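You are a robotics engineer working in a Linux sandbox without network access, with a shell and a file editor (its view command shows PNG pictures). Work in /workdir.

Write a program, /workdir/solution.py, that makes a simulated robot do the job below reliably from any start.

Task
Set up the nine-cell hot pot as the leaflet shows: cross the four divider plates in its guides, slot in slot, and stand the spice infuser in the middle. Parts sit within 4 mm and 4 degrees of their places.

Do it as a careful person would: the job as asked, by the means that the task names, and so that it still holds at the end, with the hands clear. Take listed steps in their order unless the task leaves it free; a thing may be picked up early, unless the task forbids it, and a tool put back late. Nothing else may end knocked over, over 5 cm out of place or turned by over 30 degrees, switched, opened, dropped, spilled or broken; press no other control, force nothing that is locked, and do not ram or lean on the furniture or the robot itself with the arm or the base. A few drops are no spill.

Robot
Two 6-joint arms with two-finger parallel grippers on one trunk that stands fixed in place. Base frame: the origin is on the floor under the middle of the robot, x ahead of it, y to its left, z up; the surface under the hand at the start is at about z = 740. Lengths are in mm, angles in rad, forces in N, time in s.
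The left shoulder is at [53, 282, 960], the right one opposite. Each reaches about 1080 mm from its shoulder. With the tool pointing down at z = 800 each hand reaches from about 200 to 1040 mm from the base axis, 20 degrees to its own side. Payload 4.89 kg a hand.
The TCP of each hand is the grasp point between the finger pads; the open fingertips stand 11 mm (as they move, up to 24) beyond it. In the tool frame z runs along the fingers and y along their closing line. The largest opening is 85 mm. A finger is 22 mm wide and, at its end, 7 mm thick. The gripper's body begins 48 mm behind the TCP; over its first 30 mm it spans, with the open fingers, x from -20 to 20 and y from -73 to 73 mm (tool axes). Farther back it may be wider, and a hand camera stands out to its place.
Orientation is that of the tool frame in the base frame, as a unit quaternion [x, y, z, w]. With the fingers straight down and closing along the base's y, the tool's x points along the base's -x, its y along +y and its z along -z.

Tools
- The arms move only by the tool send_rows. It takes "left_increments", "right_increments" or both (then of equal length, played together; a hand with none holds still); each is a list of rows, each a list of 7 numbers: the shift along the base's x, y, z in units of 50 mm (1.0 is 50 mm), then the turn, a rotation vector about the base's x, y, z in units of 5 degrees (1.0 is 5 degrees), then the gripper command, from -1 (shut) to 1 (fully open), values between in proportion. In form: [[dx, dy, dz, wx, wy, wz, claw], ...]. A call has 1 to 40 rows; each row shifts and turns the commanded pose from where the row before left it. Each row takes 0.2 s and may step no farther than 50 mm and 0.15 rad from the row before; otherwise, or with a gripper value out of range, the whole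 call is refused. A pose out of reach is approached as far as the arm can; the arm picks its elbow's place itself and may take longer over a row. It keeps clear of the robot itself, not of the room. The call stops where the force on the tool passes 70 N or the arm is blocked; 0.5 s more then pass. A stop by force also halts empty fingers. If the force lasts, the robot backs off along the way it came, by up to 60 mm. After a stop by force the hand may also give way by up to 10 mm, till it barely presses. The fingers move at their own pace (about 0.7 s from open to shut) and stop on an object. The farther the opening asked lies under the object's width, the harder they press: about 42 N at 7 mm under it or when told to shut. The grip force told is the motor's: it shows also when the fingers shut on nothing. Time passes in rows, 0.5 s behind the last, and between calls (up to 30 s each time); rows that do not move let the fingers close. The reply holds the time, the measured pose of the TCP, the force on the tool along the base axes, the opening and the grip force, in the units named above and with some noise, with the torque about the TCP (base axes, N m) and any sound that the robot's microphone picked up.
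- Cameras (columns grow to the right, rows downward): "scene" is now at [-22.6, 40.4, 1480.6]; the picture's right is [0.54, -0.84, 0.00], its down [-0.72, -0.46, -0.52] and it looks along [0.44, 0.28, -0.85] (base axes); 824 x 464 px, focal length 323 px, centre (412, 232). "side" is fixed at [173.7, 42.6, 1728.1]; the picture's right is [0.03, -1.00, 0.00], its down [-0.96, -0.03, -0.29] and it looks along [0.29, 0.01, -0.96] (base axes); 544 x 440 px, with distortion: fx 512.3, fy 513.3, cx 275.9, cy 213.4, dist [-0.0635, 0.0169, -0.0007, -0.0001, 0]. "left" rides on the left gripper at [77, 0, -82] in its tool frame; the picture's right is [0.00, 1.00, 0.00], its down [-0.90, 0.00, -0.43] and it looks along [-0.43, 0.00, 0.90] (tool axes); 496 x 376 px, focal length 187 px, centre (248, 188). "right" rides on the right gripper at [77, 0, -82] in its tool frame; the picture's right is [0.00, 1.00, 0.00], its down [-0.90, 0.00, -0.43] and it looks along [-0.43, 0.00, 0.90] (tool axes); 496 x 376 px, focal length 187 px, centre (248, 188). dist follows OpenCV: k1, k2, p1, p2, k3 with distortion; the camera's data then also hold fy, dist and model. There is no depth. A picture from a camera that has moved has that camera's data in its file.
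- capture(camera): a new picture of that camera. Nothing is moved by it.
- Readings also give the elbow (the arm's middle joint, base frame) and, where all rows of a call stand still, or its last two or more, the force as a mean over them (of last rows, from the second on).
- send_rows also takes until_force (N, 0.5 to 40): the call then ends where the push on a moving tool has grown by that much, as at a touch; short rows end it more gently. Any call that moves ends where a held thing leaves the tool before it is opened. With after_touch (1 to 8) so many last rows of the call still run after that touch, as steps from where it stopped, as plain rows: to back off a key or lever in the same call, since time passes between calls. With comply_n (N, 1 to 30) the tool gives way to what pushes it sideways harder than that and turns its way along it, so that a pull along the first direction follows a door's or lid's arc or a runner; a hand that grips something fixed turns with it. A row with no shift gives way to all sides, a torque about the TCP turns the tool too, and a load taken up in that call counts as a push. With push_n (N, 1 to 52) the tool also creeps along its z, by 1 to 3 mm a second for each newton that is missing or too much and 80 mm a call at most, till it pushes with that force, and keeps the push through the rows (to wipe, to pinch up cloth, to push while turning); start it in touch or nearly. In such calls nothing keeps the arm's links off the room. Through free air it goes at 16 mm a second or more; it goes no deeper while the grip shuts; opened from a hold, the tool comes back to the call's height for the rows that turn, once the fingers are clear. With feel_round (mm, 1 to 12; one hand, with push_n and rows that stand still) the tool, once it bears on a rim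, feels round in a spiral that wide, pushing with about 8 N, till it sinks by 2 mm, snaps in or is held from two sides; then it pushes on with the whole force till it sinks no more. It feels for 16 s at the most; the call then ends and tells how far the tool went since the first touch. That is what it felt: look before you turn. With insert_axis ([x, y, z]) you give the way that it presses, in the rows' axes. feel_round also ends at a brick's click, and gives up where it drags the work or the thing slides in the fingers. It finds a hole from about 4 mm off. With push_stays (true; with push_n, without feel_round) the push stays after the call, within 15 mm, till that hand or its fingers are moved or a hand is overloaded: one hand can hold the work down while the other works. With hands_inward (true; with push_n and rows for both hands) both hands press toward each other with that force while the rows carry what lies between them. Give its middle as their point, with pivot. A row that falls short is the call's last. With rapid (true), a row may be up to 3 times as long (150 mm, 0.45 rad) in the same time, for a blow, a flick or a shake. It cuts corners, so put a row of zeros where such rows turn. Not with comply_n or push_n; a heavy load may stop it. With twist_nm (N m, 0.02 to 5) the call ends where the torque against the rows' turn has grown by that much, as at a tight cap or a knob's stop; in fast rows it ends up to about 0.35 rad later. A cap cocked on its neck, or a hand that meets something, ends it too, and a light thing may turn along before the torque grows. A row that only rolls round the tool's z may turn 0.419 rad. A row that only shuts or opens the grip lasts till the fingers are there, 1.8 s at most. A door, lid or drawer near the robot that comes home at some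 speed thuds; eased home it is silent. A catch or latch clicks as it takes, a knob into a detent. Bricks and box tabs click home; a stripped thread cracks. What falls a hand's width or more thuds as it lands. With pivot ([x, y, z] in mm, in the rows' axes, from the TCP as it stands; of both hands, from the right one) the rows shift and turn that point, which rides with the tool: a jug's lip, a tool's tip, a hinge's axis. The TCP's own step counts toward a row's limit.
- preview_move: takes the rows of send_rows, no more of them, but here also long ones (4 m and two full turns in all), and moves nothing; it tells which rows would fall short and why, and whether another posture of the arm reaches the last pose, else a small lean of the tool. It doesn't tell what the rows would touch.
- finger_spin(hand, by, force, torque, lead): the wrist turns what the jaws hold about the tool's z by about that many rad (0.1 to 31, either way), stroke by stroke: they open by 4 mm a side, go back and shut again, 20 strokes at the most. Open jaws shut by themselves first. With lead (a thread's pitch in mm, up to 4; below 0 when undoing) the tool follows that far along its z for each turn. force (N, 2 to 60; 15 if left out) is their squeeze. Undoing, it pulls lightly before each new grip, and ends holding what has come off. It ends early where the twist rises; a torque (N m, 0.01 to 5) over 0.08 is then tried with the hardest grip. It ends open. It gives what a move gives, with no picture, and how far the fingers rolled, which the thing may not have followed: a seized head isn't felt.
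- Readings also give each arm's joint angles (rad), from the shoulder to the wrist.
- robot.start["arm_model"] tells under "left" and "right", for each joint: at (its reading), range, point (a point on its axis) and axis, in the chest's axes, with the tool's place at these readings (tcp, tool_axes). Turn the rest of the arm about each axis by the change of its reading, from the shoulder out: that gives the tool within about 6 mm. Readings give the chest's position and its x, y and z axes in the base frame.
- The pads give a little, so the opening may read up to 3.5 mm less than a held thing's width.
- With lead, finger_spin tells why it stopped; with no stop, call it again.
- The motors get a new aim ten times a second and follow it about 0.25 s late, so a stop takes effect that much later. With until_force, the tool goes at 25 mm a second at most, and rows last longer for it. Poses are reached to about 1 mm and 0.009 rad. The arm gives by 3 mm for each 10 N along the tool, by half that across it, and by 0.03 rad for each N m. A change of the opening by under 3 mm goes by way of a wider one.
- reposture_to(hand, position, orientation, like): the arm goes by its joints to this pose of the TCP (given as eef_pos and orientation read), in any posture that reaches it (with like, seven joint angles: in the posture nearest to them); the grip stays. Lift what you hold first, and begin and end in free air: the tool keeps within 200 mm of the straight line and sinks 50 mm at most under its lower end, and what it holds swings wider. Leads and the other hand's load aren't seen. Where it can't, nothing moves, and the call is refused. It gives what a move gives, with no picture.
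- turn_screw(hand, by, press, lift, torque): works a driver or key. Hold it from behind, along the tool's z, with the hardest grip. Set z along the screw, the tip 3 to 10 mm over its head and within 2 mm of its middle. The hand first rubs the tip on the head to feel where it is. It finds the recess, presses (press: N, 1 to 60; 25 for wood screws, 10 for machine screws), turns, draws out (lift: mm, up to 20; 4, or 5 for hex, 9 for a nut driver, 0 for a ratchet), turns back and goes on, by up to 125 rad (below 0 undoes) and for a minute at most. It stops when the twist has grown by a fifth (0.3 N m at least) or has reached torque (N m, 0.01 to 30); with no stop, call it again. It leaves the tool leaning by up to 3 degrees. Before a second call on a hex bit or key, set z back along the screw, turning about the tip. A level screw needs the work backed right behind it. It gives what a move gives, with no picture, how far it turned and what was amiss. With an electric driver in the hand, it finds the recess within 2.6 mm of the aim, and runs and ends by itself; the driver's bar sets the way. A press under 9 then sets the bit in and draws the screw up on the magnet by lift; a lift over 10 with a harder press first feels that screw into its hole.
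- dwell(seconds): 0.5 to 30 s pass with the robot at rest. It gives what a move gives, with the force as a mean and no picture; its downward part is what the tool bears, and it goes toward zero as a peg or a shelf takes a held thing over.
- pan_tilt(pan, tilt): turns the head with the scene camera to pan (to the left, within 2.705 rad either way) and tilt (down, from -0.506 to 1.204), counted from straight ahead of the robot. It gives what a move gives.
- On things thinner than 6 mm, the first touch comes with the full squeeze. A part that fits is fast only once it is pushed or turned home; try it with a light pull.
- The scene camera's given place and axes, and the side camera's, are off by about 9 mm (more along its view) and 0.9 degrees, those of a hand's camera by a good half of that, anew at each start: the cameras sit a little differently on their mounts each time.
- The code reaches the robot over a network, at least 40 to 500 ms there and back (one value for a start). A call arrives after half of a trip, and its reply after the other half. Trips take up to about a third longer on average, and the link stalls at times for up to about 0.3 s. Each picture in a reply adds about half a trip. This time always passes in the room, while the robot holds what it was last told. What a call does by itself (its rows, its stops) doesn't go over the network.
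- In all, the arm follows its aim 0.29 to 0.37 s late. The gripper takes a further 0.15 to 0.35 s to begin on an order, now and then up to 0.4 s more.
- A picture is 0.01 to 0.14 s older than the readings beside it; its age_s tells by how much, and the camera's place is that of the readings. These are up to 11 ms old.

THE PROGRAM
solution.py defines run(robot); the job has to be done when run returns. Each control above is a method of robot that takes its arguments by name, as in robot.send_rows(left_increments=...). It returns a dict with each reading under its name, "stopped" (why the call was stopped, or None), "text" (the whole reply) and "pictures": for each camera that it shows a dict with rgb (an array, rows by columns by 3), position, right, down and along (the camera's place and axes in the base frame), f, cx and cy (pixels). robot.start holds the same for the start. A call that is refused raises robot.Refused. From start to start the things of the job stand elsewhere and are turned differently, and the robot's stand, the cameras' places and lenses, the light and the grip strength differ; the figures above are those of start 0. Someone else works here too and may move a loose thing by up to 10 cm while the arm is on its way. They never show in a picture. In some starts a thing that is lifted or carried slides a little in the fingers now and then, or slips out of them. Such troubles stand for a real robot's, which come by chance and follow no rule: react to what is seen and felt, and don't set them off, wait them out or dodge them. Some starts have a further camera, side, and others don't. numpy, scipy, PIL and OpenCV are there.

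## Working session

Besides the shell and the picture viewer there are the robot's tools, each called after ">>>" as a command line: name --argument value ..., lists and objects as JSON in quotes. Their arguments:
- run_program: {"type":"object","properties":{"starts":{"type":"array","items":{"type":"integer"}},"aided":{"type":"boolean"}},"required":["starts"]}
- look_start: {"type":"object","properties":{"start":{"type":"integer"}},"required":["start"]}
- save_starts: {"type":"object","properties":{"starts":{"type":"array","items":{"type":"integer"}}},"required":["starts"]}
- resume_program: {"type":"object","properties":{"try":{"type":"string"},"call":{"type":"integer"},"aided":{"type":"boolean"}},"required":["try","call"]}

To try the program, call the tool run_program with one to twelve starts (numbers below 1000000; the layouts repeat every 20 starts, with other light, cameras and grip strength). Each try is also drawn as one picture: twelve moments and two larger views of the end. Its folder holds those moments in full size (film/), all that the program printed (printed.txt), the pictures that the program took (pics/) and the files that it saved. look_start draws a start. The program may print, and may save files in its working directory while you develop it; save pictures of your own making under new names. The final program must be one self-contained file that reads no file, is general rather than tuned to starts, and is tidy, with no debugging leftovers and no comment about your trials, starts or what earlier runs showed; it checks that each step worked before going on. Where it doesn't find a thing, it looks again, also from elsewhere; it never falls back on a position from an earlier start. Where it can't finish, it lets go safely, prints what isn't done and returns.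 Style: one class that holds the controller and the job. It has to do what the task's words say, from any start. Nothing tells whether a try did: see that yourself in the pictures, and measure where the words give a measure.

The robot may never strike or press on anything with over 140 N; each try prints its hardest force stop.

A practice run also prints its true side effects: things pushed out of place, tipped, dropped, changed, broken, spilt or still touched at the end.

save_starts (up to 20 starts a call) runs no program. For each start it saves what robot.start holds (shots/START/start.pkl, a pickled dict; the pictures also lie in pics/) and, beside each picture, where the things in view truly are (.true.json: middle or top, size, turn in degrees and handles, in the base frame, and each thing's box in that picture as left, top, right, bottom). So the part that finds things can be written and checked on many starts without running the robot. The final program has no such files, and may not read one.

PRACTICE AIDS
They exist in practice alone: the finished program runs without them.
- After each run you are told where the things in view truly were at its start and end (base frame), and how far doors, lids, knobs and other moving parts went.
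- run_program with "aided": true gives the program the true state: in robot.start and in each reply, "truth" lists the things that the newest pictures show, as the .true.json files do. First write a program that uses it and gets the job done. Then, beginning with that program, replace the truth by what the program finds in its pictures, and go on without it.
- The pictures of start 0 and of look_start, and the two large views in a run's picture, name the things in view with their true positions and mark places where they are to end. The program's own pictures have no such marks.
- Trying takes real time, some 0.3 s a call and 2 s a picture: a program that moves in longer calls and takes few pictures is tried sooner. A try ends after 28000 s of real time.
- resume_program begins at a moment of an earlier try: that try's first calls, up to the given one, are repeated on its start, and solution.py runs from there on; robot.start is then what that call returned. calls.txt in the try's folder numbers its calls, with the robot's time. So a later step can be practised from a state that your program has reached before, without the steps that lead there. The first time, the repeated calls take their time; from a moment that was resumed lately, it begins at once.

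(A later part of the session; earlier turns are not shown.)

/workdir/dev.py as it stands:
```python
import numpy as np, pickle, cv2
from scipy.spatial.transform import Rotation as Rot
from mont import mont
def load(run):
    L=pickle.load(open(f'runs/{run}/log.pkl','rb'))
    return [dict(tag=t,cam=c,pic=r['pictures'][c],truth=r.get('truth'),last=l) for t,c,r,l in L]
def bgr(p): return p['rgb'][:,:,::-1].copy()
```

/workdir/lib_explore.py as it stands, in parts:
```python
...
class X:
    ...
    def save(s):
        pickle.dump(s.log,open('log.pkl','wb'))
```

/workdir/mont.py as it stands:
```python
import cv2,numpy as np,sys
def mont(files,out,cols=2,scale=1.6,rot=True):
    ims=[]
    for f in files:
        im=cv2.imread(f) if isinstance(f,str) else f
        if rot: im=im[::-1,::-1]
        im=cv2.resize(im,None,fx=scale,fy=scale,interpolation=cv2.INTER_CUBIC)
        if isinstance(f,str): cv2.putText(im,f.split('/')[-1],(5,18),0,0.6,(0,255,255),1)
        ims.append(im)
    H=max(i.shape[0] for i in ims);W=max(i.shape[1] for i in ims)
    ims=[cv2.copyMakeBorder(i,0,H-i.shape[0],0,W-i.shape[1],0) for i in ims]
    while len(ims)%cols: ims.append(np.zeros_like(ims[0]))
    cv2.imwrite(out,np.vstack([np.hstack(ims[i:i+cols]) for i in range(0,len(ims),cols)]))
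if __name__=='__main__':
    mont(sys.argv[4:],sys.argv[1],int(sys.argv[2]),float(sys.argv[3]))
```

View /workdir/tmp/a.png

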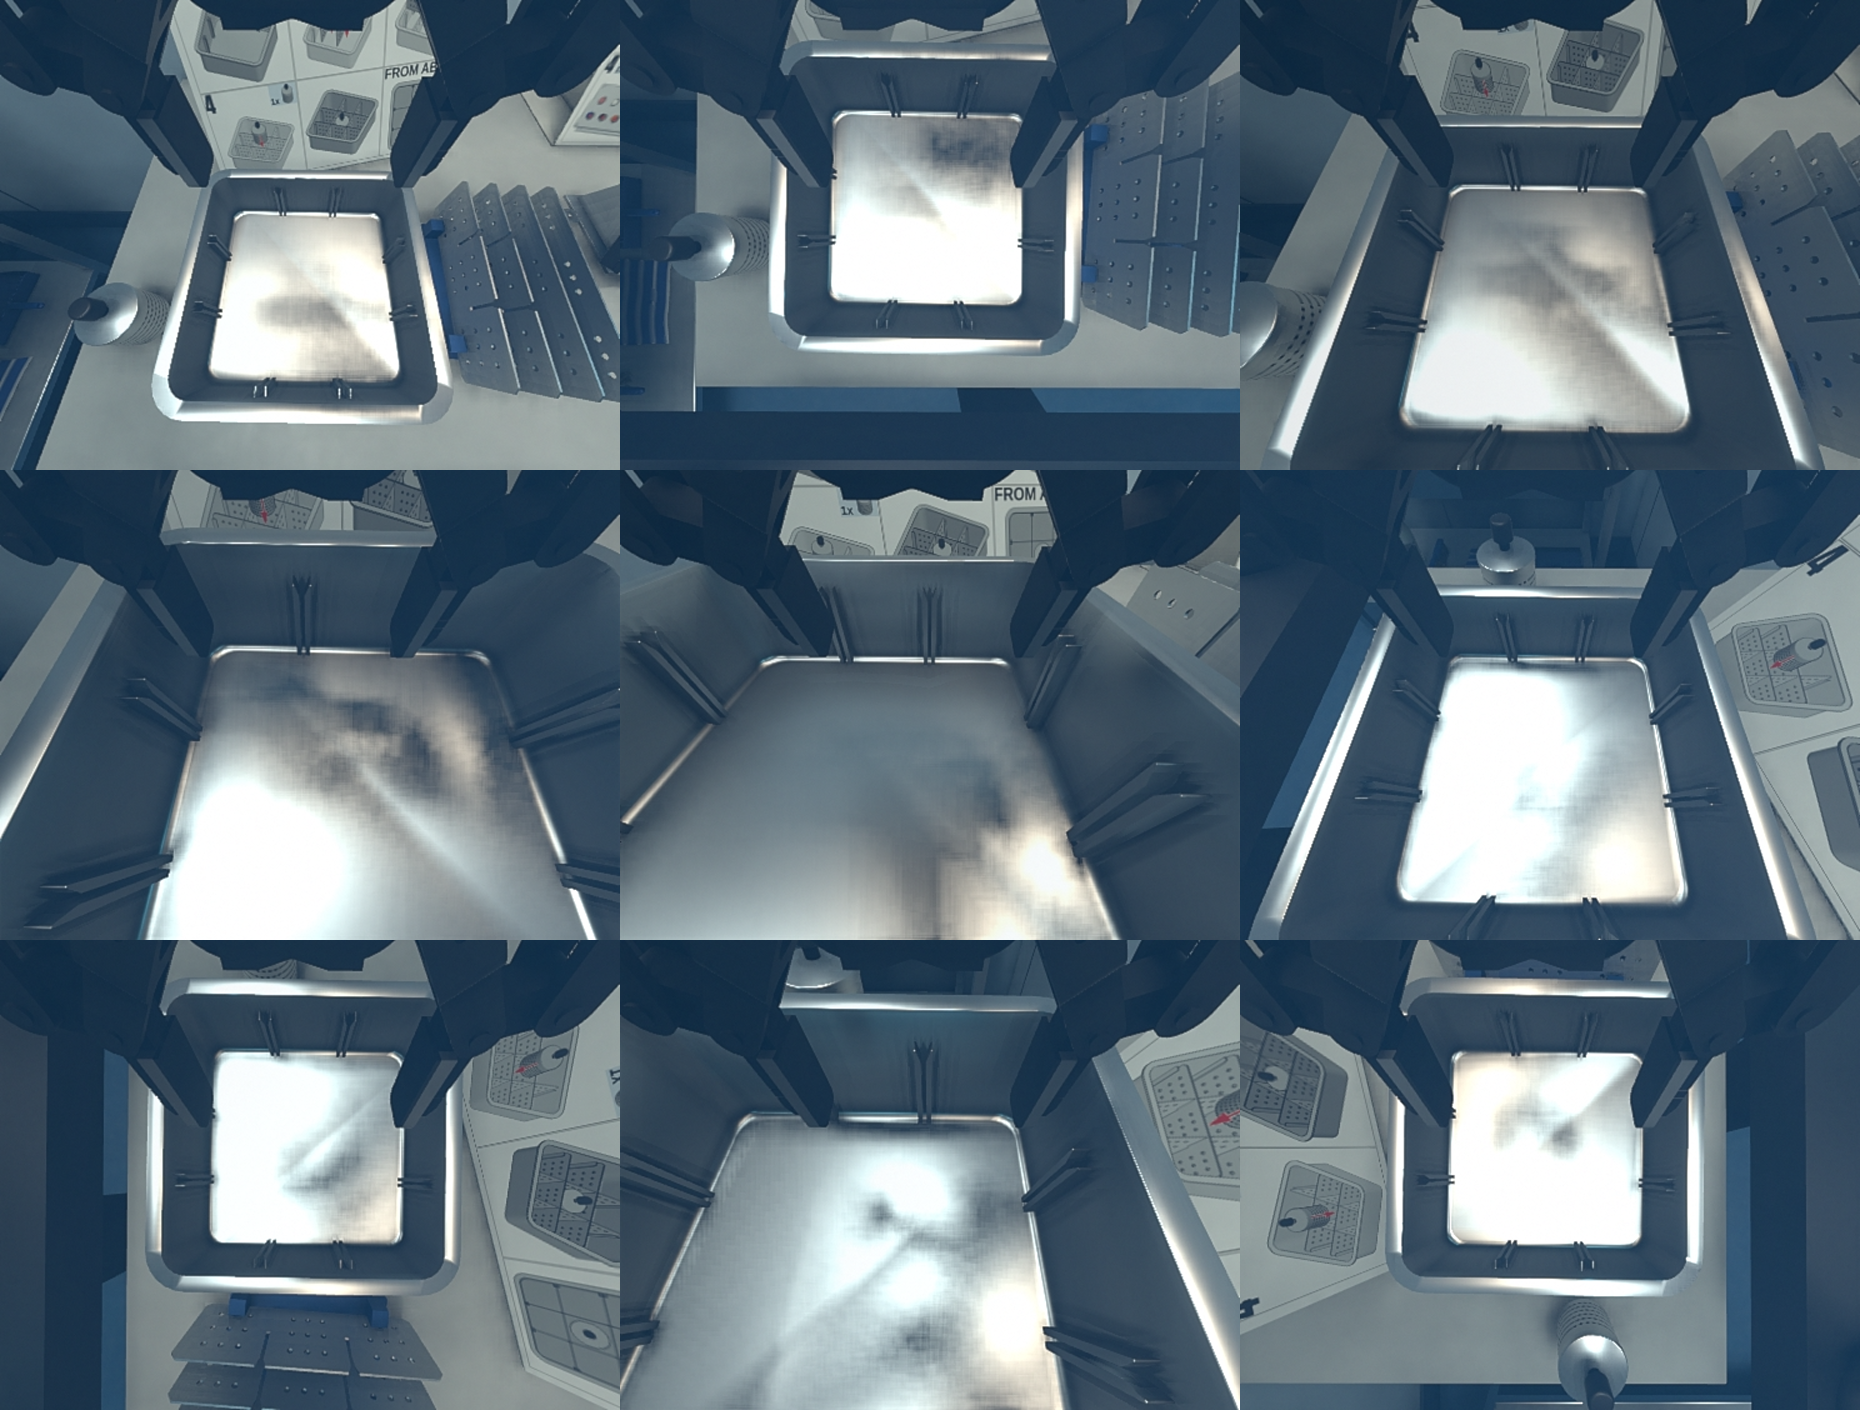

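View /workdir/tmp/b.png

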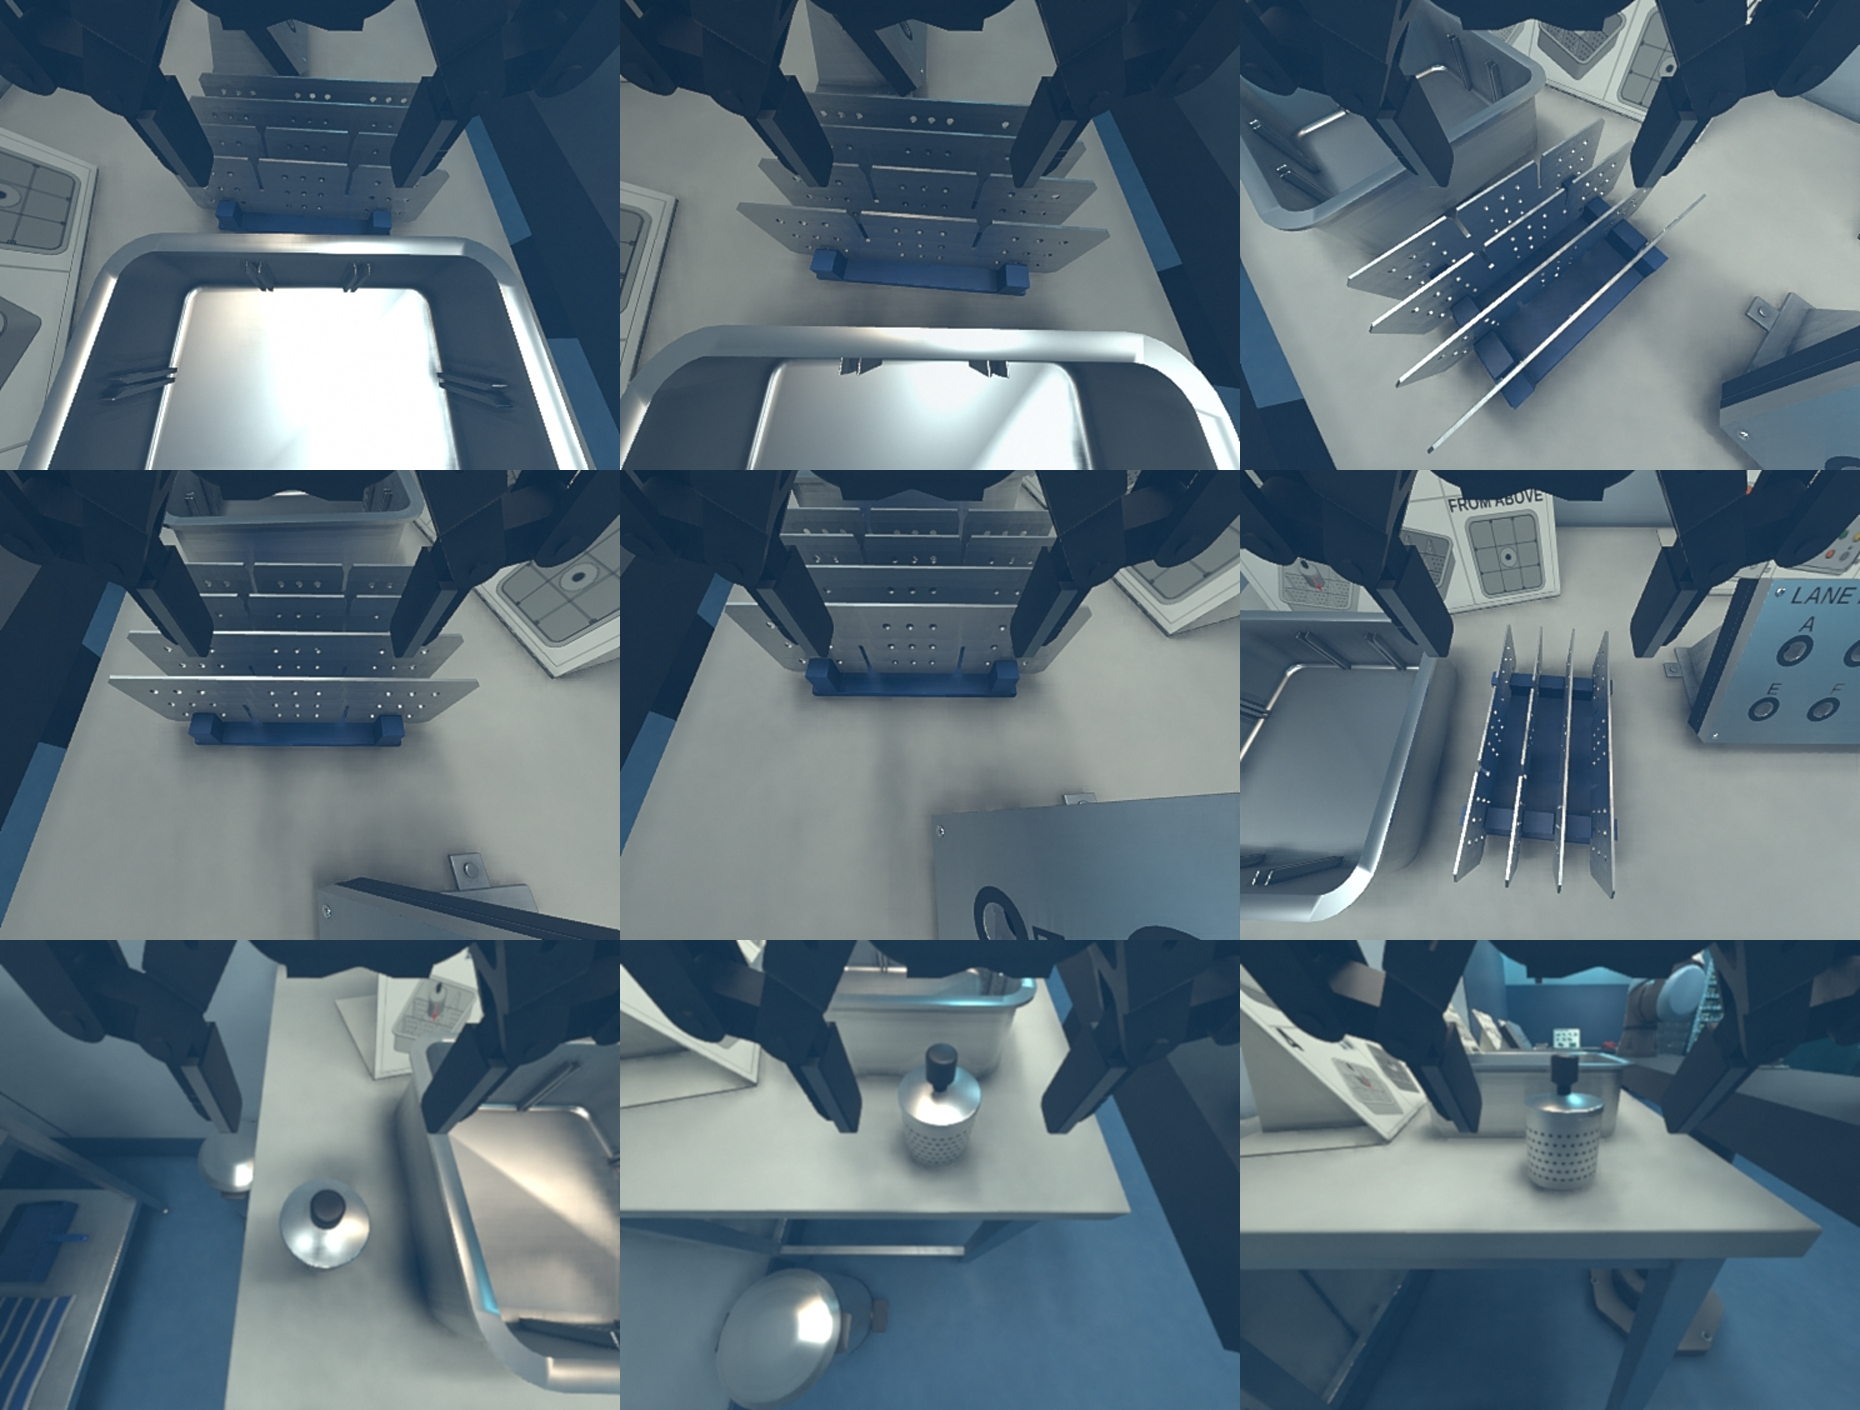

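```bash
cd /workdir; cat > geo.py <<'EOF'
from dev import *
from scipy.optimize import least_squares
from scipy.ndimage import map_coordinates
def campose(p,corr):
    R=np.array([p['right'],p['down'],p['along']]).T
    u,_,vt=np.linalg.svd(R); R=u@vt
    return np.array(p['position'])+R@corr[:3], R@Rot.from_rotvec(np.array(corr[3:6])/100).as_matrix()
def proj(p,corr,X):
    c,R=campose(p,corr); Y=(X-c)@R
    f=p['f']*(1+corr[6]/100 if len(corr)>6 else 1)
    xy=Y[:,:2]/np.maximum(Y[:,2:],1)
    if len(corr)>7: xy=xy*(1+corr[7]/100*(xy**2).sum(1,keepdims=True))
    return xy*f+[p['cx']-.5,p['cy']-.5]
def gray(p,s=0.7):
    return cv2.GaussianBlur(p['rgb'].astype(np.float32).mean(2),(0,0),s)
def gripmask(uv):
    u,v=uv.T; a=np.abs(u-248)
    bad=(v>345)|((a>52)&(v>205+np.maximum(a-100,0)*0.75))
    return ~bad&(u>4)&(u<491)&(v>4)
def rsq(a,r,z,n=14,m=4):
    P=[];T=[]
    for k in range(4):
        c,s=np.cos(k*np.pi/2),np.sin(k*np.pi/2); M=np.array([[c,-s],[s,c]])
        for t in np.linspace(-88,88,n): P.append(M@[a,t]);T.append(M@[0,1])
        for t in (np.arange(m)+.5)/m*np.pi/2:
            P.append(M@[a-r+r*np.cos(t),a-r+r*np.sin(t)]);T.append(M@[-np.sin(t),np.cos(t)])
    P=np.array(P);T=np.array(T)
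    return np.c_[P,np.full(len(P),z)],np.c_[T,np.zeros(len(P))]
def place(P,x,y,yaw,z=0):
    return P@Rot.from_euler('z',yaw,degrees=True).as_matrix().T+[x,y,z]
def search(g,uv,n,w,pol):
    s=np.arange(-w,w+.01,.25); t=np.c_[-n[:,1],n[:,0]]
    prof=0
    for k in (-1,0,1):
        Q=uv[:,None]+s[None,:,None]*n[:,None]+k*t[:,None]
        prof=prof+map_coordinates(g,[Q[...,1],Q[...,0]],order=3,mode='nearest')/3
    d=np.gradient(prof,.25,axis=1)
    d=np.where(pol[:,None]==0,np.abs(d),d*pol[:,None])
    i=np.clip(d.argmax(1),1,len(s)-2); r=np.arange(len(i))
    a,b,c=d[r,i-1],d[r,i],d[r,i+1]
    off=s[i]+.25*np.clip(.5*(a-c)/np.minimum(a-2*b+c,-1e-6),-1,1)
    ok=(b>=a)&(b>=c)&(b>3)
    return uv+off[:,None]*n,ok,b
def draw(p,uvs,scale=3):
    im=cv2.resize(bgr(p),None,fx=scale,fy=scale,interpolation=cv2.INTER_CUBIC)
    for uv,col in uvs:
        for q in uv:
            if np.abs(q).max()<5000: cv2.circle(im,tuple(np.round((q+.5)*scale-.5).astype(int).tolist()),1,col,-1)
    return im
EOF
cat > t1.py <<'EOF'
from geo import *
L=load('004_start0'); V=[L[i]['pic'] for i in range(1,15)]
G=[gray(p) for p in V]
names='x y yaw a1 r1 z1 a2 r2 z2 a3 r3 z3'.split()
x=np.array([419,160,-1,120,25,830,135,40,830,118,20,745]+[0]*8,float)
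def model(x):
    out=[rsq(*x[3+3*k:6+3*k]) for k in range(3)]
    P=np.vstack([o[0] for o in out]);T=np.vstack([o[1] for o in out])
    return place(P,*x[:3]),place(T,0,0,x[2]),np.repeat([1,0,-1],len(P)//3),np.repeat([0,1,2],len(P)//3)
for it,w in enumerate([9,7,5,4,3,2,2,2]):
    P,T,pol,kind=model(x); obs=[]
    for p,g in zip(V,G):
        uv=proj(p,x[12:],P); t=proj(p,x[12:],P+T*.1)-uv; t/=np.linalg.norm(t,axis=1,keepdims=True)+1e-9
        n=np.c_[-t[:,1],t[:,0]]
        m=gripmask(uv); q,ok,b=search(g,uv*m[:,None],n,w,pol)
        c,_=campose(p,x[12:]); 
        # floor visible only through the opening
        k=(830-P[:,2])/(c[2]-P[:,2]); H=P+(c-P)*k[:,None]; H=place(H-[x[0],x[1],0],0,0,-x[2])
        vis=(kind<2)|(np.abs(H[:,:2]).max(1)<116)
        obs.append((q,n,ok&m&vis))
    def res(y):
        P=model(y)[0]
        r=[((proj(p,y[12:],P)-q)*n).sum(1)[ok] for p,(q,n,ok) in zip(V,obs)]
        pr=np.r_[(y[3:12]-x0[3:12])*(3 if it<3 else .01),(y[18:])*(50 if it<4 else .01)]
        return np.concatenate(r+[pr])
    if it==0:x0=x.copy()
    s=least_squares(res,x,loss='cauchy',f_scale=max(.3,w/6)); x=s.x
    print(it,np.round(x,2),np.median(np.abs(s.fun)))
kk=np.concatenate([kind[o[2]] for o in obs]); r=s.fun[:len(kk)]
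for k in range(3): print(k,(kk==k).sum(),np.percentile(np.abs(r[kk==k]),[50,75,90]))
np.save('tmp/x.npy',x)
P=model(x)[0]
mont([draw(V[i],[(proj(V[i],x[12:],P),(0,0,255)),(obs[i][0][obs[i][2]],(0,255,0))],2) for i in (1,6)],'tmp/a.png',2,1)
EOF
python3 t1.py
```

```text
0 [ 4.1968e+02  1.5944e+02 -8.2000e-01  1.2166e+02  2.3930e+01  8.3042e+02
  1.3672e+02  3.9870e+01  8.2687e+02  1.1446e+02  1.7150e+01  7.5120e+02
 -3.4800e+00  1.9800e+00  6.0700e+00  9.9000e-01 -2.1000e-01 -1.5000e-01
  0.0000e+00 -0.0000e+00] 0.8556406344370631
1 [ 4.1954e+02  1.5941e+02 -7.0000e-01  1.2166e+02  2.1750e+01  8.2997e+02
  1.3528e+02  3.5380e+01  8.3022e+02  1.1429e+02  1.6330e+01  7.5083e+02
 -4.0800e+00  1.3500e+00  6.8300e+00  8.6000e-01 -1.2000e-01 -3.5000e-01
 -0.0000e+00  0.0000e+00] 0.4457537234167994
2 [ 4.1947e+02  1.5940e+02 -7.0000e-01  1.2163e+02  2.1610e+01  8.3007e+02
  1.3516e+02  3.5010e+01  8.3059e+02  1.1422e+02  1.6440e+01  7.5106e+02
 -4.0400e+00  1.3000e+00  6.7600e+00  8.4000e-01 -1.3000e-01 -3.8000e-01
 -0.0000e+00  0.0000e+00] 0.3412175740521916
3 [ 4.1943e+02  1.5939e+02 -6.9000e-01  1.2161e+02  2.1620e+01  8.3020e+02
  1.3513e+02  3.5020e+01  8.3073e+02  1.1415e+02  1.6440e+01  7.5137e+02
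 -3.9600e+00  1.3200e+00  6.6500e+00  8.3000e-01 -1.5000e-01 -4.2000e-01
 -0.0000e+00  0.0000e+00] 0.29356681614694435
4 [ 4.1937e+02  1.5939e+02 -6.8000e-01  1.2159e+02  2.1720e+01  8.3034e+02
  1.3508e+02  3.5080e+01  8.3088e+02  1.1402e+02  1.6380e+01  7.5174e+02
 -3.8700e+00  1.3800e+00  6.4600e+00  8.4000e-01 -1.7000e-01 -4.7000e-01
  0.0000e+00  7.0000e-02] 0.2535423843621384
5 [ 4.1933e+02  1.5938e+02 -6.7000e-01  1.2157e+02  2.1750e+01  8.3029e+02
  1.3503e+02  3.5050e+01  8.3088e+02  1.1384e+02  1.6380e+01  7.5202e+02
 -3.7800e+00  1.2500e+00  6.5100e+00  7.9000e-01 -2.0000e-01 -5.1000e-01
  3.0000e-02  3.0000e-02] 0.21493824058237435
6 [ 4.1932e+02  1.5938e+02 -6.7000e-01  1.2157e+02  2.1750e+01  8.3028e+02
  1.3502e+02  3.5060e+01  8.3087e+02  1.1380e+02  1.6410e+01  7.5213e+02
 -3.7700e+00  1.2300e+00  6.5400e+00  7.8000e-01 -2.0000e-01 -5.1000e-01
  4.0000e-02  1.0000e-02] 0.21519736785968424
7 [ 4.1932e+02  1.5938e+02 -6.7000e-01  1.2156e+02  2.1750e+01  8.3028e+02
  1.3502e+02  3.5050e+01  8.3087e+02  1.1379e+02  1.6430e+01  7.5215e+02
 -3.7700e+00  1.2200e+00  6.5400e+00  7.8000e-01 -2.1000e-01 -5.1000e-01
  4.0000e-02  1.0000e-02] 0.21488047135264782
0 475 [0.16681465 0.29370986 0.43917993]
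1 390 [0.13299181 0.22931254 0.41381383]
2 568 [0.58503995 0.98281752 1.32739238]
```

```bash
cd /workdir; cat > t2.py <<'EOF'
from geo import *
np.set_printoptions(suppress=True,precision=2,linewidth=150)
L=load('004_start0'); x=np.load('tmp/x.npy'); corr=x[12:]
def rect(p,o,a,b,ra,rb,s,corr=corr):
    A,B=np.meshgrid(np.arange(ra[0],ra[1],1/s),np.arange(rb[1],rb[0],-1/s))
    X=o+A[...,None]*a+B[...,None]*b
    uv=proj(p,corr,X.reshape(-1,3)).reshape(*A.shape,2).astype(np.float32)
    im=cv2.remap(bgr(p),uv[...,0],uv[...,1],cv2.INTER_CUBIC)
    return im
def ticks(im,ra,rb,s,st=10):
    im=im.copy()
    for v in range(int(np.ceil(ra[0]/st))*st,int(ra[1]),st):
        u=int((v-ra[0])*s); cv2.line(im,(u,0),(u,6),(0,255,255),1); 
        if v%(2*st)==0: cv2.putText(im,str(v),(u-8,18),0,.35,(0,255,255))
    for v in range(int(np.ceil(rb[0]/st))*st,int(rb[1]),st):
        u=int((rb[1]-v)*s); cv2.line(im,(0,u),(6,u),(0,255,255),1); cv2.putText(im,str(v),(8,u+4),0,.35,(0,255,255))
    return im
def stretch(im,lo=1,hi=85):
    a,b=np.percentile(im,[lo,hi]); return np.clip((im.astype(float)-a)/(b-a)*230,0,255).astype(np.uint8)
if __name__=='__main__':
    ims=[]
    for i,k,side in ((4,0,40),(5,0,-40),(9,1,-40),(3,0,40),(7,1,40)):
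        Rz=Rot.from_euler('z',x[2]+90*k,degrees=True).as_matrix()
        o=np.array([x[0],x[1],0])+Rz@[112,side,0]
        ims.append(ticks(stretch(rect(L[i]['pic'],o,Rz[:,1],Rz[:,2],(-18,18),(738,835),6)),(-18,18),(738,835),6,5))
    for i,k,side in ((5,-1,-40),(4,1,40),(9,0,-40)):
        Rz=Rot.from_euler('z',x[2]+90*k,degrees=True).as_matrix()
        o=np.array([x[0],x[1],0])+Rz@[0,side,0]
        ims.append(ticks(stretch(rect(L[i]['pic'],o,Rz[:,0],Rz[:,2],(100,136),(738,835),6)),(100,136),(738,835),6,5))
    cv2.imwrite('tmp/a.png',np.hstack(ims))
    ims=[]
    for i,c in ((14,(421.6,-37.5)),(19,(414,-145.2)),(18,(414,-145.2))):
        Rz=Rot.from_euler('z',-4,degrees=True).as_matrix()
        ims.append(ticks(stretch(rect(L[i]['pic'],np.r_[c,792],Rz[:,0],Rz[:,2],(-128,128),(-55,46),5),1,99),(-128,128),(-55,46),5))
    cv2.imwrite('tmp/b.png',np.vstack(ims[:2]))
EOF
python3 t2.py
```

```text
(no output)
```

View /workdir/tmp/a.png

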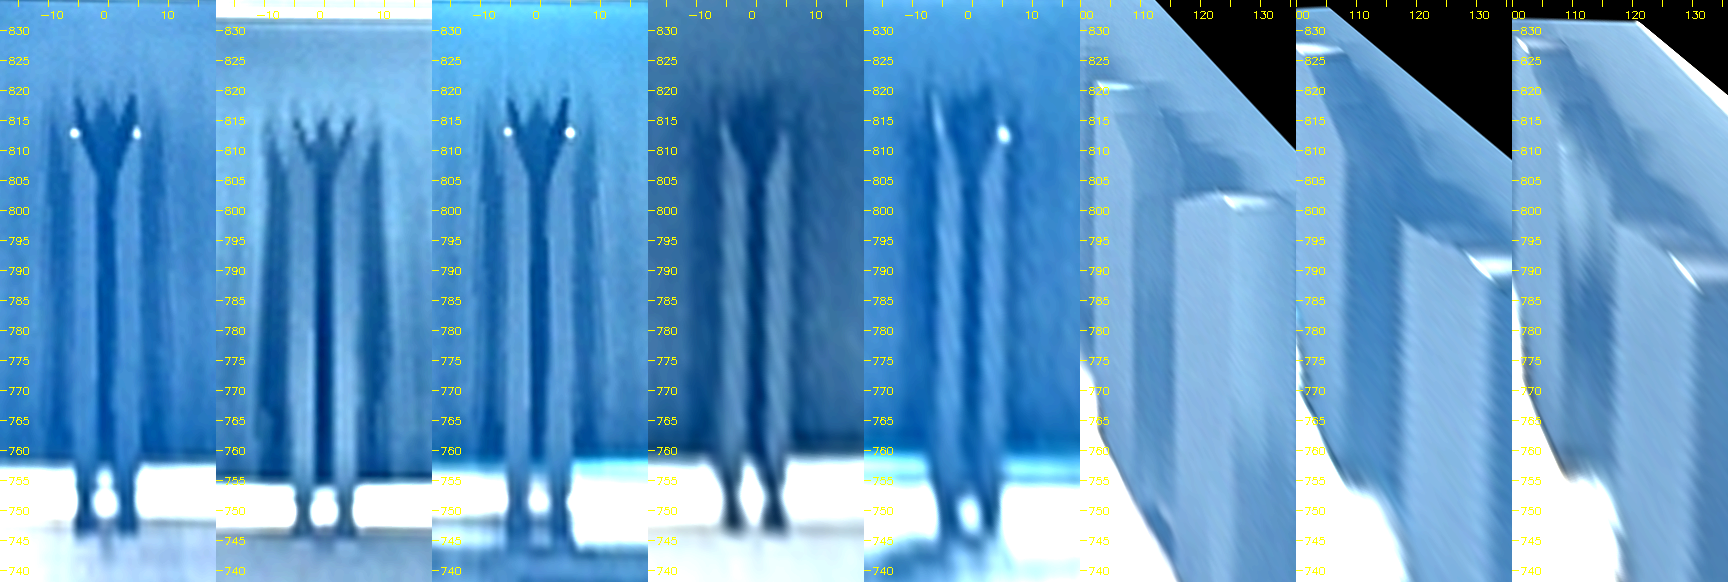

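View /workdir/tmp/b.png

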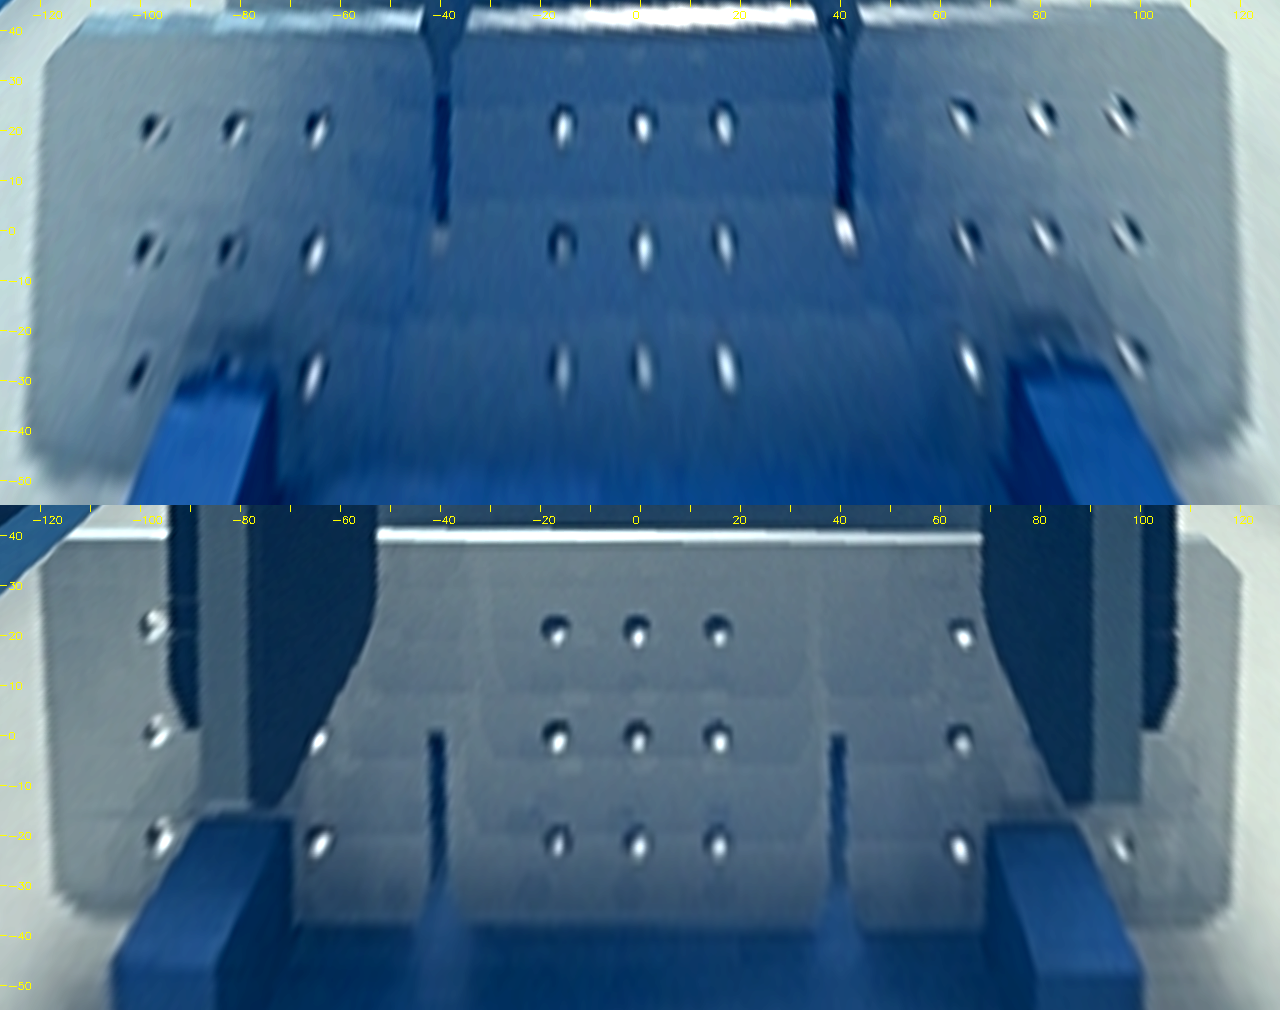

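```bash
cd /workdir; cat > lib_explore.py <<'EOF'
import numpy as np, pickle, io, cv2
from scipy.spatial.transform import Rotation as Rot
DOWN = Rot.from_quat([0,1,0,0])
def ori(yaw=0, pitch=0, roll=0):
    return Rot.from_euler('z',yaw,degrees=True)*Rot.from_euler('y',-pitch,degrees=True)*Rot.from_euler('x',roll,degrees=True)*DOWN
def rz(a): return Rot.from_euler('z',a,degrees=True).as_matrix()
class X:
    def __init__(s, robot):
        s.r=robot; s.last=robot.start; s.claw={'left':1,'right':1}; s.log=[]
        s.cmd={h:s.pose(h) for h in s.claw}
    def pose(s,h):
        return np.array(s.last[h+'_eef_pos'],float), Rot.from_quat(s.last[h+'_orientation'])
    def go(s,h,p,R=None,claw=None,step=40,rel=False,tag='',**kw):
        p0,R0=s.pose(h) if rel else s.cmd[h]
        if R is None: R=R0
        if claw is not None: s.claw[h]=claw
        d=np.array(p,float)-p0; w=(R*R0.inv()).as_rotvec()
        n=int(max(1,np.ceil(np.linalg.norm(d)/step),np.ceil(np.linalg.norm(w)/0.12)))
        row=list(d/n/50)+list(np.degrees(w)/n/5)+[s.claw[h]]
        s.last=s.r.send_rows(**{h+'_increments':[row]*n},**kw)
        s.cmd[h]=(s.cmd[h][0]+d,Rot.from_rotvec(w)*s.cmd[h][1]) if not s.last['stopped'] else s.pose(h)
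        q,Q=s.pose(h)
        ex=[l for l in s.last['text'].split('\n') if not l.startswith(('left','right','t:','chest','head'))]
        print(s.last['t'],h[0],tag,np.round(p),'err',np.round(q-p,1),np.round((Q*R.inv()).as_rotvec(degrees=True),1),s.last['stopped'], s.last[h+'_ft_force'],s.last[h+'_wrist_torque'], s.last[h+'_finger_gap'],s.last[h+'_finger_force'],ex)
        return s.last
    def settle(s,h,p,R,tol=.8):
        for i in range(3):
            q,Q=s.pose(h)
            if np.abs(q-p)[:2].max()<tol and abs(q[2]-p[2])<2 and (Q*R.inv()).magnitude()<.006: break
            s.go(h,p,R,rel=True,tag='settle')
    def grip(s,h,gap):
        s.go(h,*s.cmd[h],claw=gap/42.5-1,tag='grip')
    def snap(s,c,tag=''):
        r=s.r.capture(camera=c)
        s.log.append((tag,c,r,dict((k,v) for k,v in s.last.items() if k!='pictures')))
        s.truth=r.get('truth')
        return r
    def things(s,name):
        t=s.truth['things'] if isinstance(s.truth,dict) else s.truth
        return [a for a in t if a['name']==name]
    def save(s):
        pickle.dump(s.log,open('log.pkl','wb'))
EOF
cat lib_explore.py > solution.py; cat >> solution.py <<'EOF'
def wrap(a,m): return (a+m/2)%m-m/2
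def run(robot):
    x=X(robot)
    try: job(robot,x)
    finally: x.save()
def job(robot,x):
    def tell(tag):
        print('   TRUTH',tag,[(t['name'][:5],t['centre'],t['yaw'],t['tilt']) for n in ('square pot','plate holder','spice infuser','divider plate') for t in x.things(n)])
    def pot():
        t=x.things('square pot')[0]; return np.array(t['centre'][:2]+[0]),wrap(t['yaw'],90)
    x.last=robot.pan_tilt(pan=0.2,tilt=1.0)
    x.go('left',[600,450,1100],ori(-60))
    x.go('right',[550,-350,1100],ori())
    x.snap('scene','start'); tell('start')
    c,a=pot()
    for yaw,pit in ((0,0),(-90,0),(-135,20)):
        R=ori(yaw,pit); x.go('left',c+[0,0,1000]+rz(yaw)@[-20-3*pit,0,0],R); x.snap('left','cal')
    def observe():
        c,a=pot()
        x.go('left',c+rz(-135)@[-150,0,1050],ori(-135,45),tag='observer')
    observe()
    for k in range(4):
        x.snap('scene','find'); tell('find')
        hold=x.things('plate holder')[0]
        pl=sorted([t for t in x.things('divider plate') if np.hypot(*(np.array(t['centre'])-hold['centre'])[:2])<90],key=lambda t:-t['centre'][1])
        t=pl[0]; p=np.array(t['centre']); R=ori(wrap(t['yaw'],180))
        x.go('right',p+[0,0,150],R,claw=26/42.5-1,tag='above')
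        x.snap('right','above'); tell('above')
        pl=sorted([t for t in x.things('divider plate') if np.hypot(*(np.array(t['centre'])-x.things('plate holder')[0]['centre'])[:2])<90],key=lambda t:-t['centre'][1])
        t=pl[0]; p=np.array(t['centre']); R=ori(wrap(t['yaw'],180))
        x.go('right',p+[0,0,80],R,tag='near'); x.settle('right',p+[0,0,80],R)
        x.snap('right','near')
        x.go('right',p+[0,0,34],R,until_force=10,tag='down'); x.settle('right',p+[0,0,34],R)
        x.grip('right',0)
        off=x.pose('right')[1].inv().apply(p-x.pose('right')[0])
        x.snap('right','gripped')
        x.go('right',p+[0,0,34+40],R,step=10,tag='lift')
        x.go('right',[p[0],p[1],925],R,step=20,tag='lift')
        x.snap('right','lifted'); tell('lifted')
        if x.last['right_finger_gap']<0.3 : print('gap small')
        x.snap('left','pot'); c,a=pot()
        yaw=a+(0 if k<2 else 90); R=ori(yaw)
        q=c+rz(yaw)@[0,40 if k%2==0 else -40,0]
        x.go('right',q+[0,0,925],R,step=25,tag='carry')
        x.snap('right','hover'); x.snap('scene','hover'); x.snap('left','hover'); tell('hover')
        c,a=pot()
        yaw=a+(0 if k<2 else 90); R=ori(yaw)
        q=c+rz(yaw)@[0,40 if k%2==0 else -40,0]
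        P=x.pose('right')
        t=min(x.things('divider plate'),key=lambda t:np.linalg.norm(t['centre']-P[0]))
        off2=P[1].inv().apply(t['centre']-P[0]); print('   OFF',np.round(off,1),np.round(off2,1),t['tilt'])
        if np.linalg.norm(off2-off)>30: print('LOST'); return
        off=off2*[1,0,1]
        at=lambda zb:q+[0,0,zb+40]-R.apply(off)
        x.go('right',at(834),R,step=15,tag='rim'); x.settle('right',at(834),R)
        x.go('right',at(818 if k<2 else 826),R,step=4,until_force=8,tag='in'); x.settle('right',at(818 if k<2 else 826),R)
        x.snap('left','mouth')
        for z in (800,780,760,735):
            x.go('right',at(z),R,step=4,until_force=12,tag='push %d'%z)
            if x.last['stopped']: break
        x.snap('left','seated'); tell('seated')
        x.grip('right',26)
        x.go('right',q+[0,0,960],R,step=20,tag='up')
        x.snap('right','after'); x.snap('left','after'); tell('after')
    x.go('right',[450,-200,1000],ori(0))
    x.snap('scene','find'); tell('find')
    p=np.array(x.things('spice infuser')[0]['centre']); R=ori(0)
    x.go('left',c+rz(-135)@[-150,0,1050],ori(-60,0))
    x.go('left',p+[0,0,160],R,claw=1); x.snap('left','inf'); tell('inf')
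    p=np.array(x.things('spice infuser')[0]['centre'])
    x.go('left',p+[0,0,100],R,claw=50/42.5-1); x.snap('left','inf near')
    x.go('left',p+[0,0,52],R,until_force=10); x.settle('left',p+[0,0,52],R)
    x.grip('left',0); x.snap('left','inf gripped')
    x.go('left',p+[0,0,52+115],R,step=20); x.snap('left','inf lifted'); tell('lifted')
    c,a=pot()
    x.go('left',c+[0,0,844+115],R,step=25); x.snap('left','inf hover'); x.snap('scene','inf hover'); tell('hover')
    x.go('left',c+[0,0,844+95],R); x.settle('left',c+[0,0,844+95],R)
    x.go('left',c+[0,0,844+15],R,step=5,until_force=6); x.settle('left',c+[0,0,844+15],R)
    x.go('left',c+[0,0,835],R,step=2,until_force=5)
    x.grip('left',50)
    x.go('left',c+[0,0,980],R,step=20); x.snap('left','end'); tell('end')
EOF
```

```text
(no output)
```

>>> run_program --starts '[0]' --aided true

```text
start 0: the program crashed; ended at 21 s after 12 calls; force stops 0; side effects: none; picture: runs/005_start0/film.png
truly, at the start (base frame, mm): square pot middle [419.0, 160.0, 785.0], turned -91.0 degrees; divider plate middle [422.0, -37.0, 792.0], turned -4.0 degrees; divider plate middle [419.0, -73.0, 792.0], turned -4.0 degrees; divider plate middle [416.0, -109.0, 792.0], turned -4.0 degrees; divider plate middle [414.0, -145.0, 792.0], turned -4.0 degrees; spice infuser middle [375.0, 374.0, 792.0], turned -179.0 degrees; leaflet middle [729.0, 117.0, 873.0], turned -76.0 degrees; test key middle [442.0, -490.0, 811.0], slid to -0.0 (shut 0.0, open 3.0); plate holder middle [418.0, -89.0, 758.0], turned -94.0 degrees; leaflet middle [785.0, -520.0, 873.0], turned -90.0 degrees
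truly, at the end (base frame, mm): square pot middle [419.0, 160.0, 785.0], turned -91.0 degrees; divider plate middle [422.0, -37.0, 792.0], turned -4.0 degrees; divider plate middle [419.0, -73.0, 792.0], turned -4.0 degrees; divider plate middle [416.0, -109.0, 792.0], turned -4.0 degrees; divider plate middle [414.0, -145.0, 792.0], turned -4.0 degrees; spice infuser middle [375.0, 374.0, 792.0], turned -179.0 degrees; leaflet middle [729.0, 117.0, 873.0], turned -76.0 degrees; test key middle [442.0, -490.0, 811.0], slid to -0.0 (shut 0.0, open 3.0); leaflet middle [785.0, -520.0, 873.0], turned -90.0 degrees; blue lane button middle [471.0, -644.0, 764.0], turned -90.0 degrees
truly, parts that move: test key slides from 0 (shut) to 3 (open) mm: -0 at the start, -0 to -0 on the way, -0 at the end
4.3 l  [ 600  450 1100] err [ 0.3  0.  -1.8] [ 0.1 -0.3 -0.2] None [0.0, 0.1, 1.1] [0.04, 0.01, 0.05] 84.9 0.0 []
6.3 r  [ 550 -350 1100] err [-1.6 -1.1 -1.5] [ 0.1 -0.1  0. ] None [0.5, 0.7, -0.1] [-0.01, 0.01, -0.01] 85.0 0.1 []
   TRUTH start [('squar', [419.0, 160.0, 785.0], -91.0, 0), ('spice', [375.0, 374.0, 792.0], -179.0, 0), ('divid', [422.0, -37.0, 792.0], -4.0, 2), ('divid', [419.0, -73.0, 792.0], -4.0, 2), ('divid', [416.0, -109.0, 792.0], -4.0, 178), ('divid', [414.0, -145.0, 792.0], -4.0, 178)]
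9.9 l  [ 399.  160. 1000.] err [-1.8  0.   0.6] [ 0.2 -0.1  0.1] None [0.1, 0.7, 0.2] [0.01, 0.04, 0.02] 84.9 0.1 []
14.2 l  [ 419.  180. 1000.] err [-0.6 -0.8 -0.2] [-0.2 -0.  -0.1] None [-0.3, -0.2, 0.1] [-0.01, 0.02, 0.03] 84.9 0.0 []
17.4 l  [ 476.  217. 1000.] err [-1.  -0.4 -1.1] [-0.2  0.1 -0.1] None [-0.3, -0.4, 0.4] [0.05, -0.02, 0.02] 84.9 0.1 []
19.8 l observer [ 525.  266. 1050.] err [-0.1 -0.2  1. ] [-0.1 -0.1  0.2] None [-0.2, -0.4, -0.4] [-0.02, 0.01, -0.02] 84.9 0.1 []
   TRUTH find [('squar', [419.0, 160.0, 785.0], -91.0, 0), ('spice', [375.0, 374.0, 792.0], -179.0, 0), ('divid', [422.0, -37.0, 792.0], -4.0, 2), ('divid', [419.0, -73.0, 792.0], -4.0, 2), ('divid', [416.0, -109.0, 792.0], -4.0, 178), ('divid', [414.0, -145.0, 792.0], -4.0, 178)]
Traceback (most recent call last):
  File "solution.py", line 46, in run
    try: job(robot,x)
         ~~~^^^^^^^^^
  File "solution.py", line 66, in job
    hold=x.things('plate holder')[0]
         ~~~~~~~~~~~~~~~~~~~~~~~~^^^
IndexError: list index out of range
```

```bash
cd /workdir; grep -v TRUTH $(ls -d runs/* | tail -1)/printed.txt | cut -c1-230 | head -100
```

```text
4.3 l  [ 600  450 1100] err [ 0.3  0.  -1.8] [ 0.1 -0.3 -0.2] None [0.0, 0.1, 1.1] [0.04, 0.01, 0.05] 84.9 0.0 []
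6.3 r  [ 550 -350 1100] err [-1.6 -1.1 -1.5] [ 0.1 -0.1  0. ] None [0.5, 0.7, -0.1] [-0.01, 0.01, -0.01] 85.0 0.1 []
9.9 l  [ 399.  160. 1000.] err [-1.8  0.   0.6] [ 0.2 -0.1  0.1] None [0.1, 0.7, 0.2] [0.01, 0.04, 0.02] 84.9 0.1 []
14.2 l  [ 419.  180. 1000.] err [-0.6 -0.8 -0.2] [-0.2 -0.  -0.1] None [-0.3, -0.2, 0.1] [-0.01, 0.02, 0.03] 84.9 0.0 []
17.4 l  [ 476.  217. 1000.] err [-1.  -0.4 -1.1] [-0.2  0.1 -0.1] None [-0.3, -0.4, 0.4] [0.05, -0.02, 0.02] 84.9 0.1 []
19.8 l observer [ 525.  266. 1050.] err [-0.1 -0.2  1. ] [-0.1 -0.1  0.2] None [-0.2, -0.4, -0.4] [-0.02, 0.01, -0.02] 84.9 0.1 []
Traceback (most recent call last):
  File "solution.py", line 46, in run
    try: job(robot,x)
         ~~~^^^^^^^^^
  File "solution.py", line 66, in job
    hold=x.things('plate holder')[0]
         ~~~~~~~~~~~~~~~~~~~~~~~~^^^
IndexError: list index out of range
```

```bash
cd /workdir; python3 - <<'EOF'
s=open('solution.py').read()
s=s.replace("        hold=x.things('plate holder')[0]\n","")
s=s.replace("np.hypot(*(np.array(t['centre'])-hold['centre'])[:2])<90","np.hypot(*(np.array(t['centre'])-c)[:2])>100")
s=s.replace("np.hypot(*(np.array(t['centre'])-x.things('plate holder')[0]['centre'])[:2])<90","np.hypot(*(np.array(t['centre'])-c)[:2])>100")
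s=s.replace("""        t=x.things('square pot')[0]; return""","""        if x.things('square pot'): x.pot=x.things('square pot')[0]
        t=x.pot; return""")
s=s.replace("key=lambda t:-t['centre'][1])","key=lambda t:(t['tilt']>90,-t['centre'][1]))")
open('solution.py','w').write(s)
EOF
```

```text
(no output)
```

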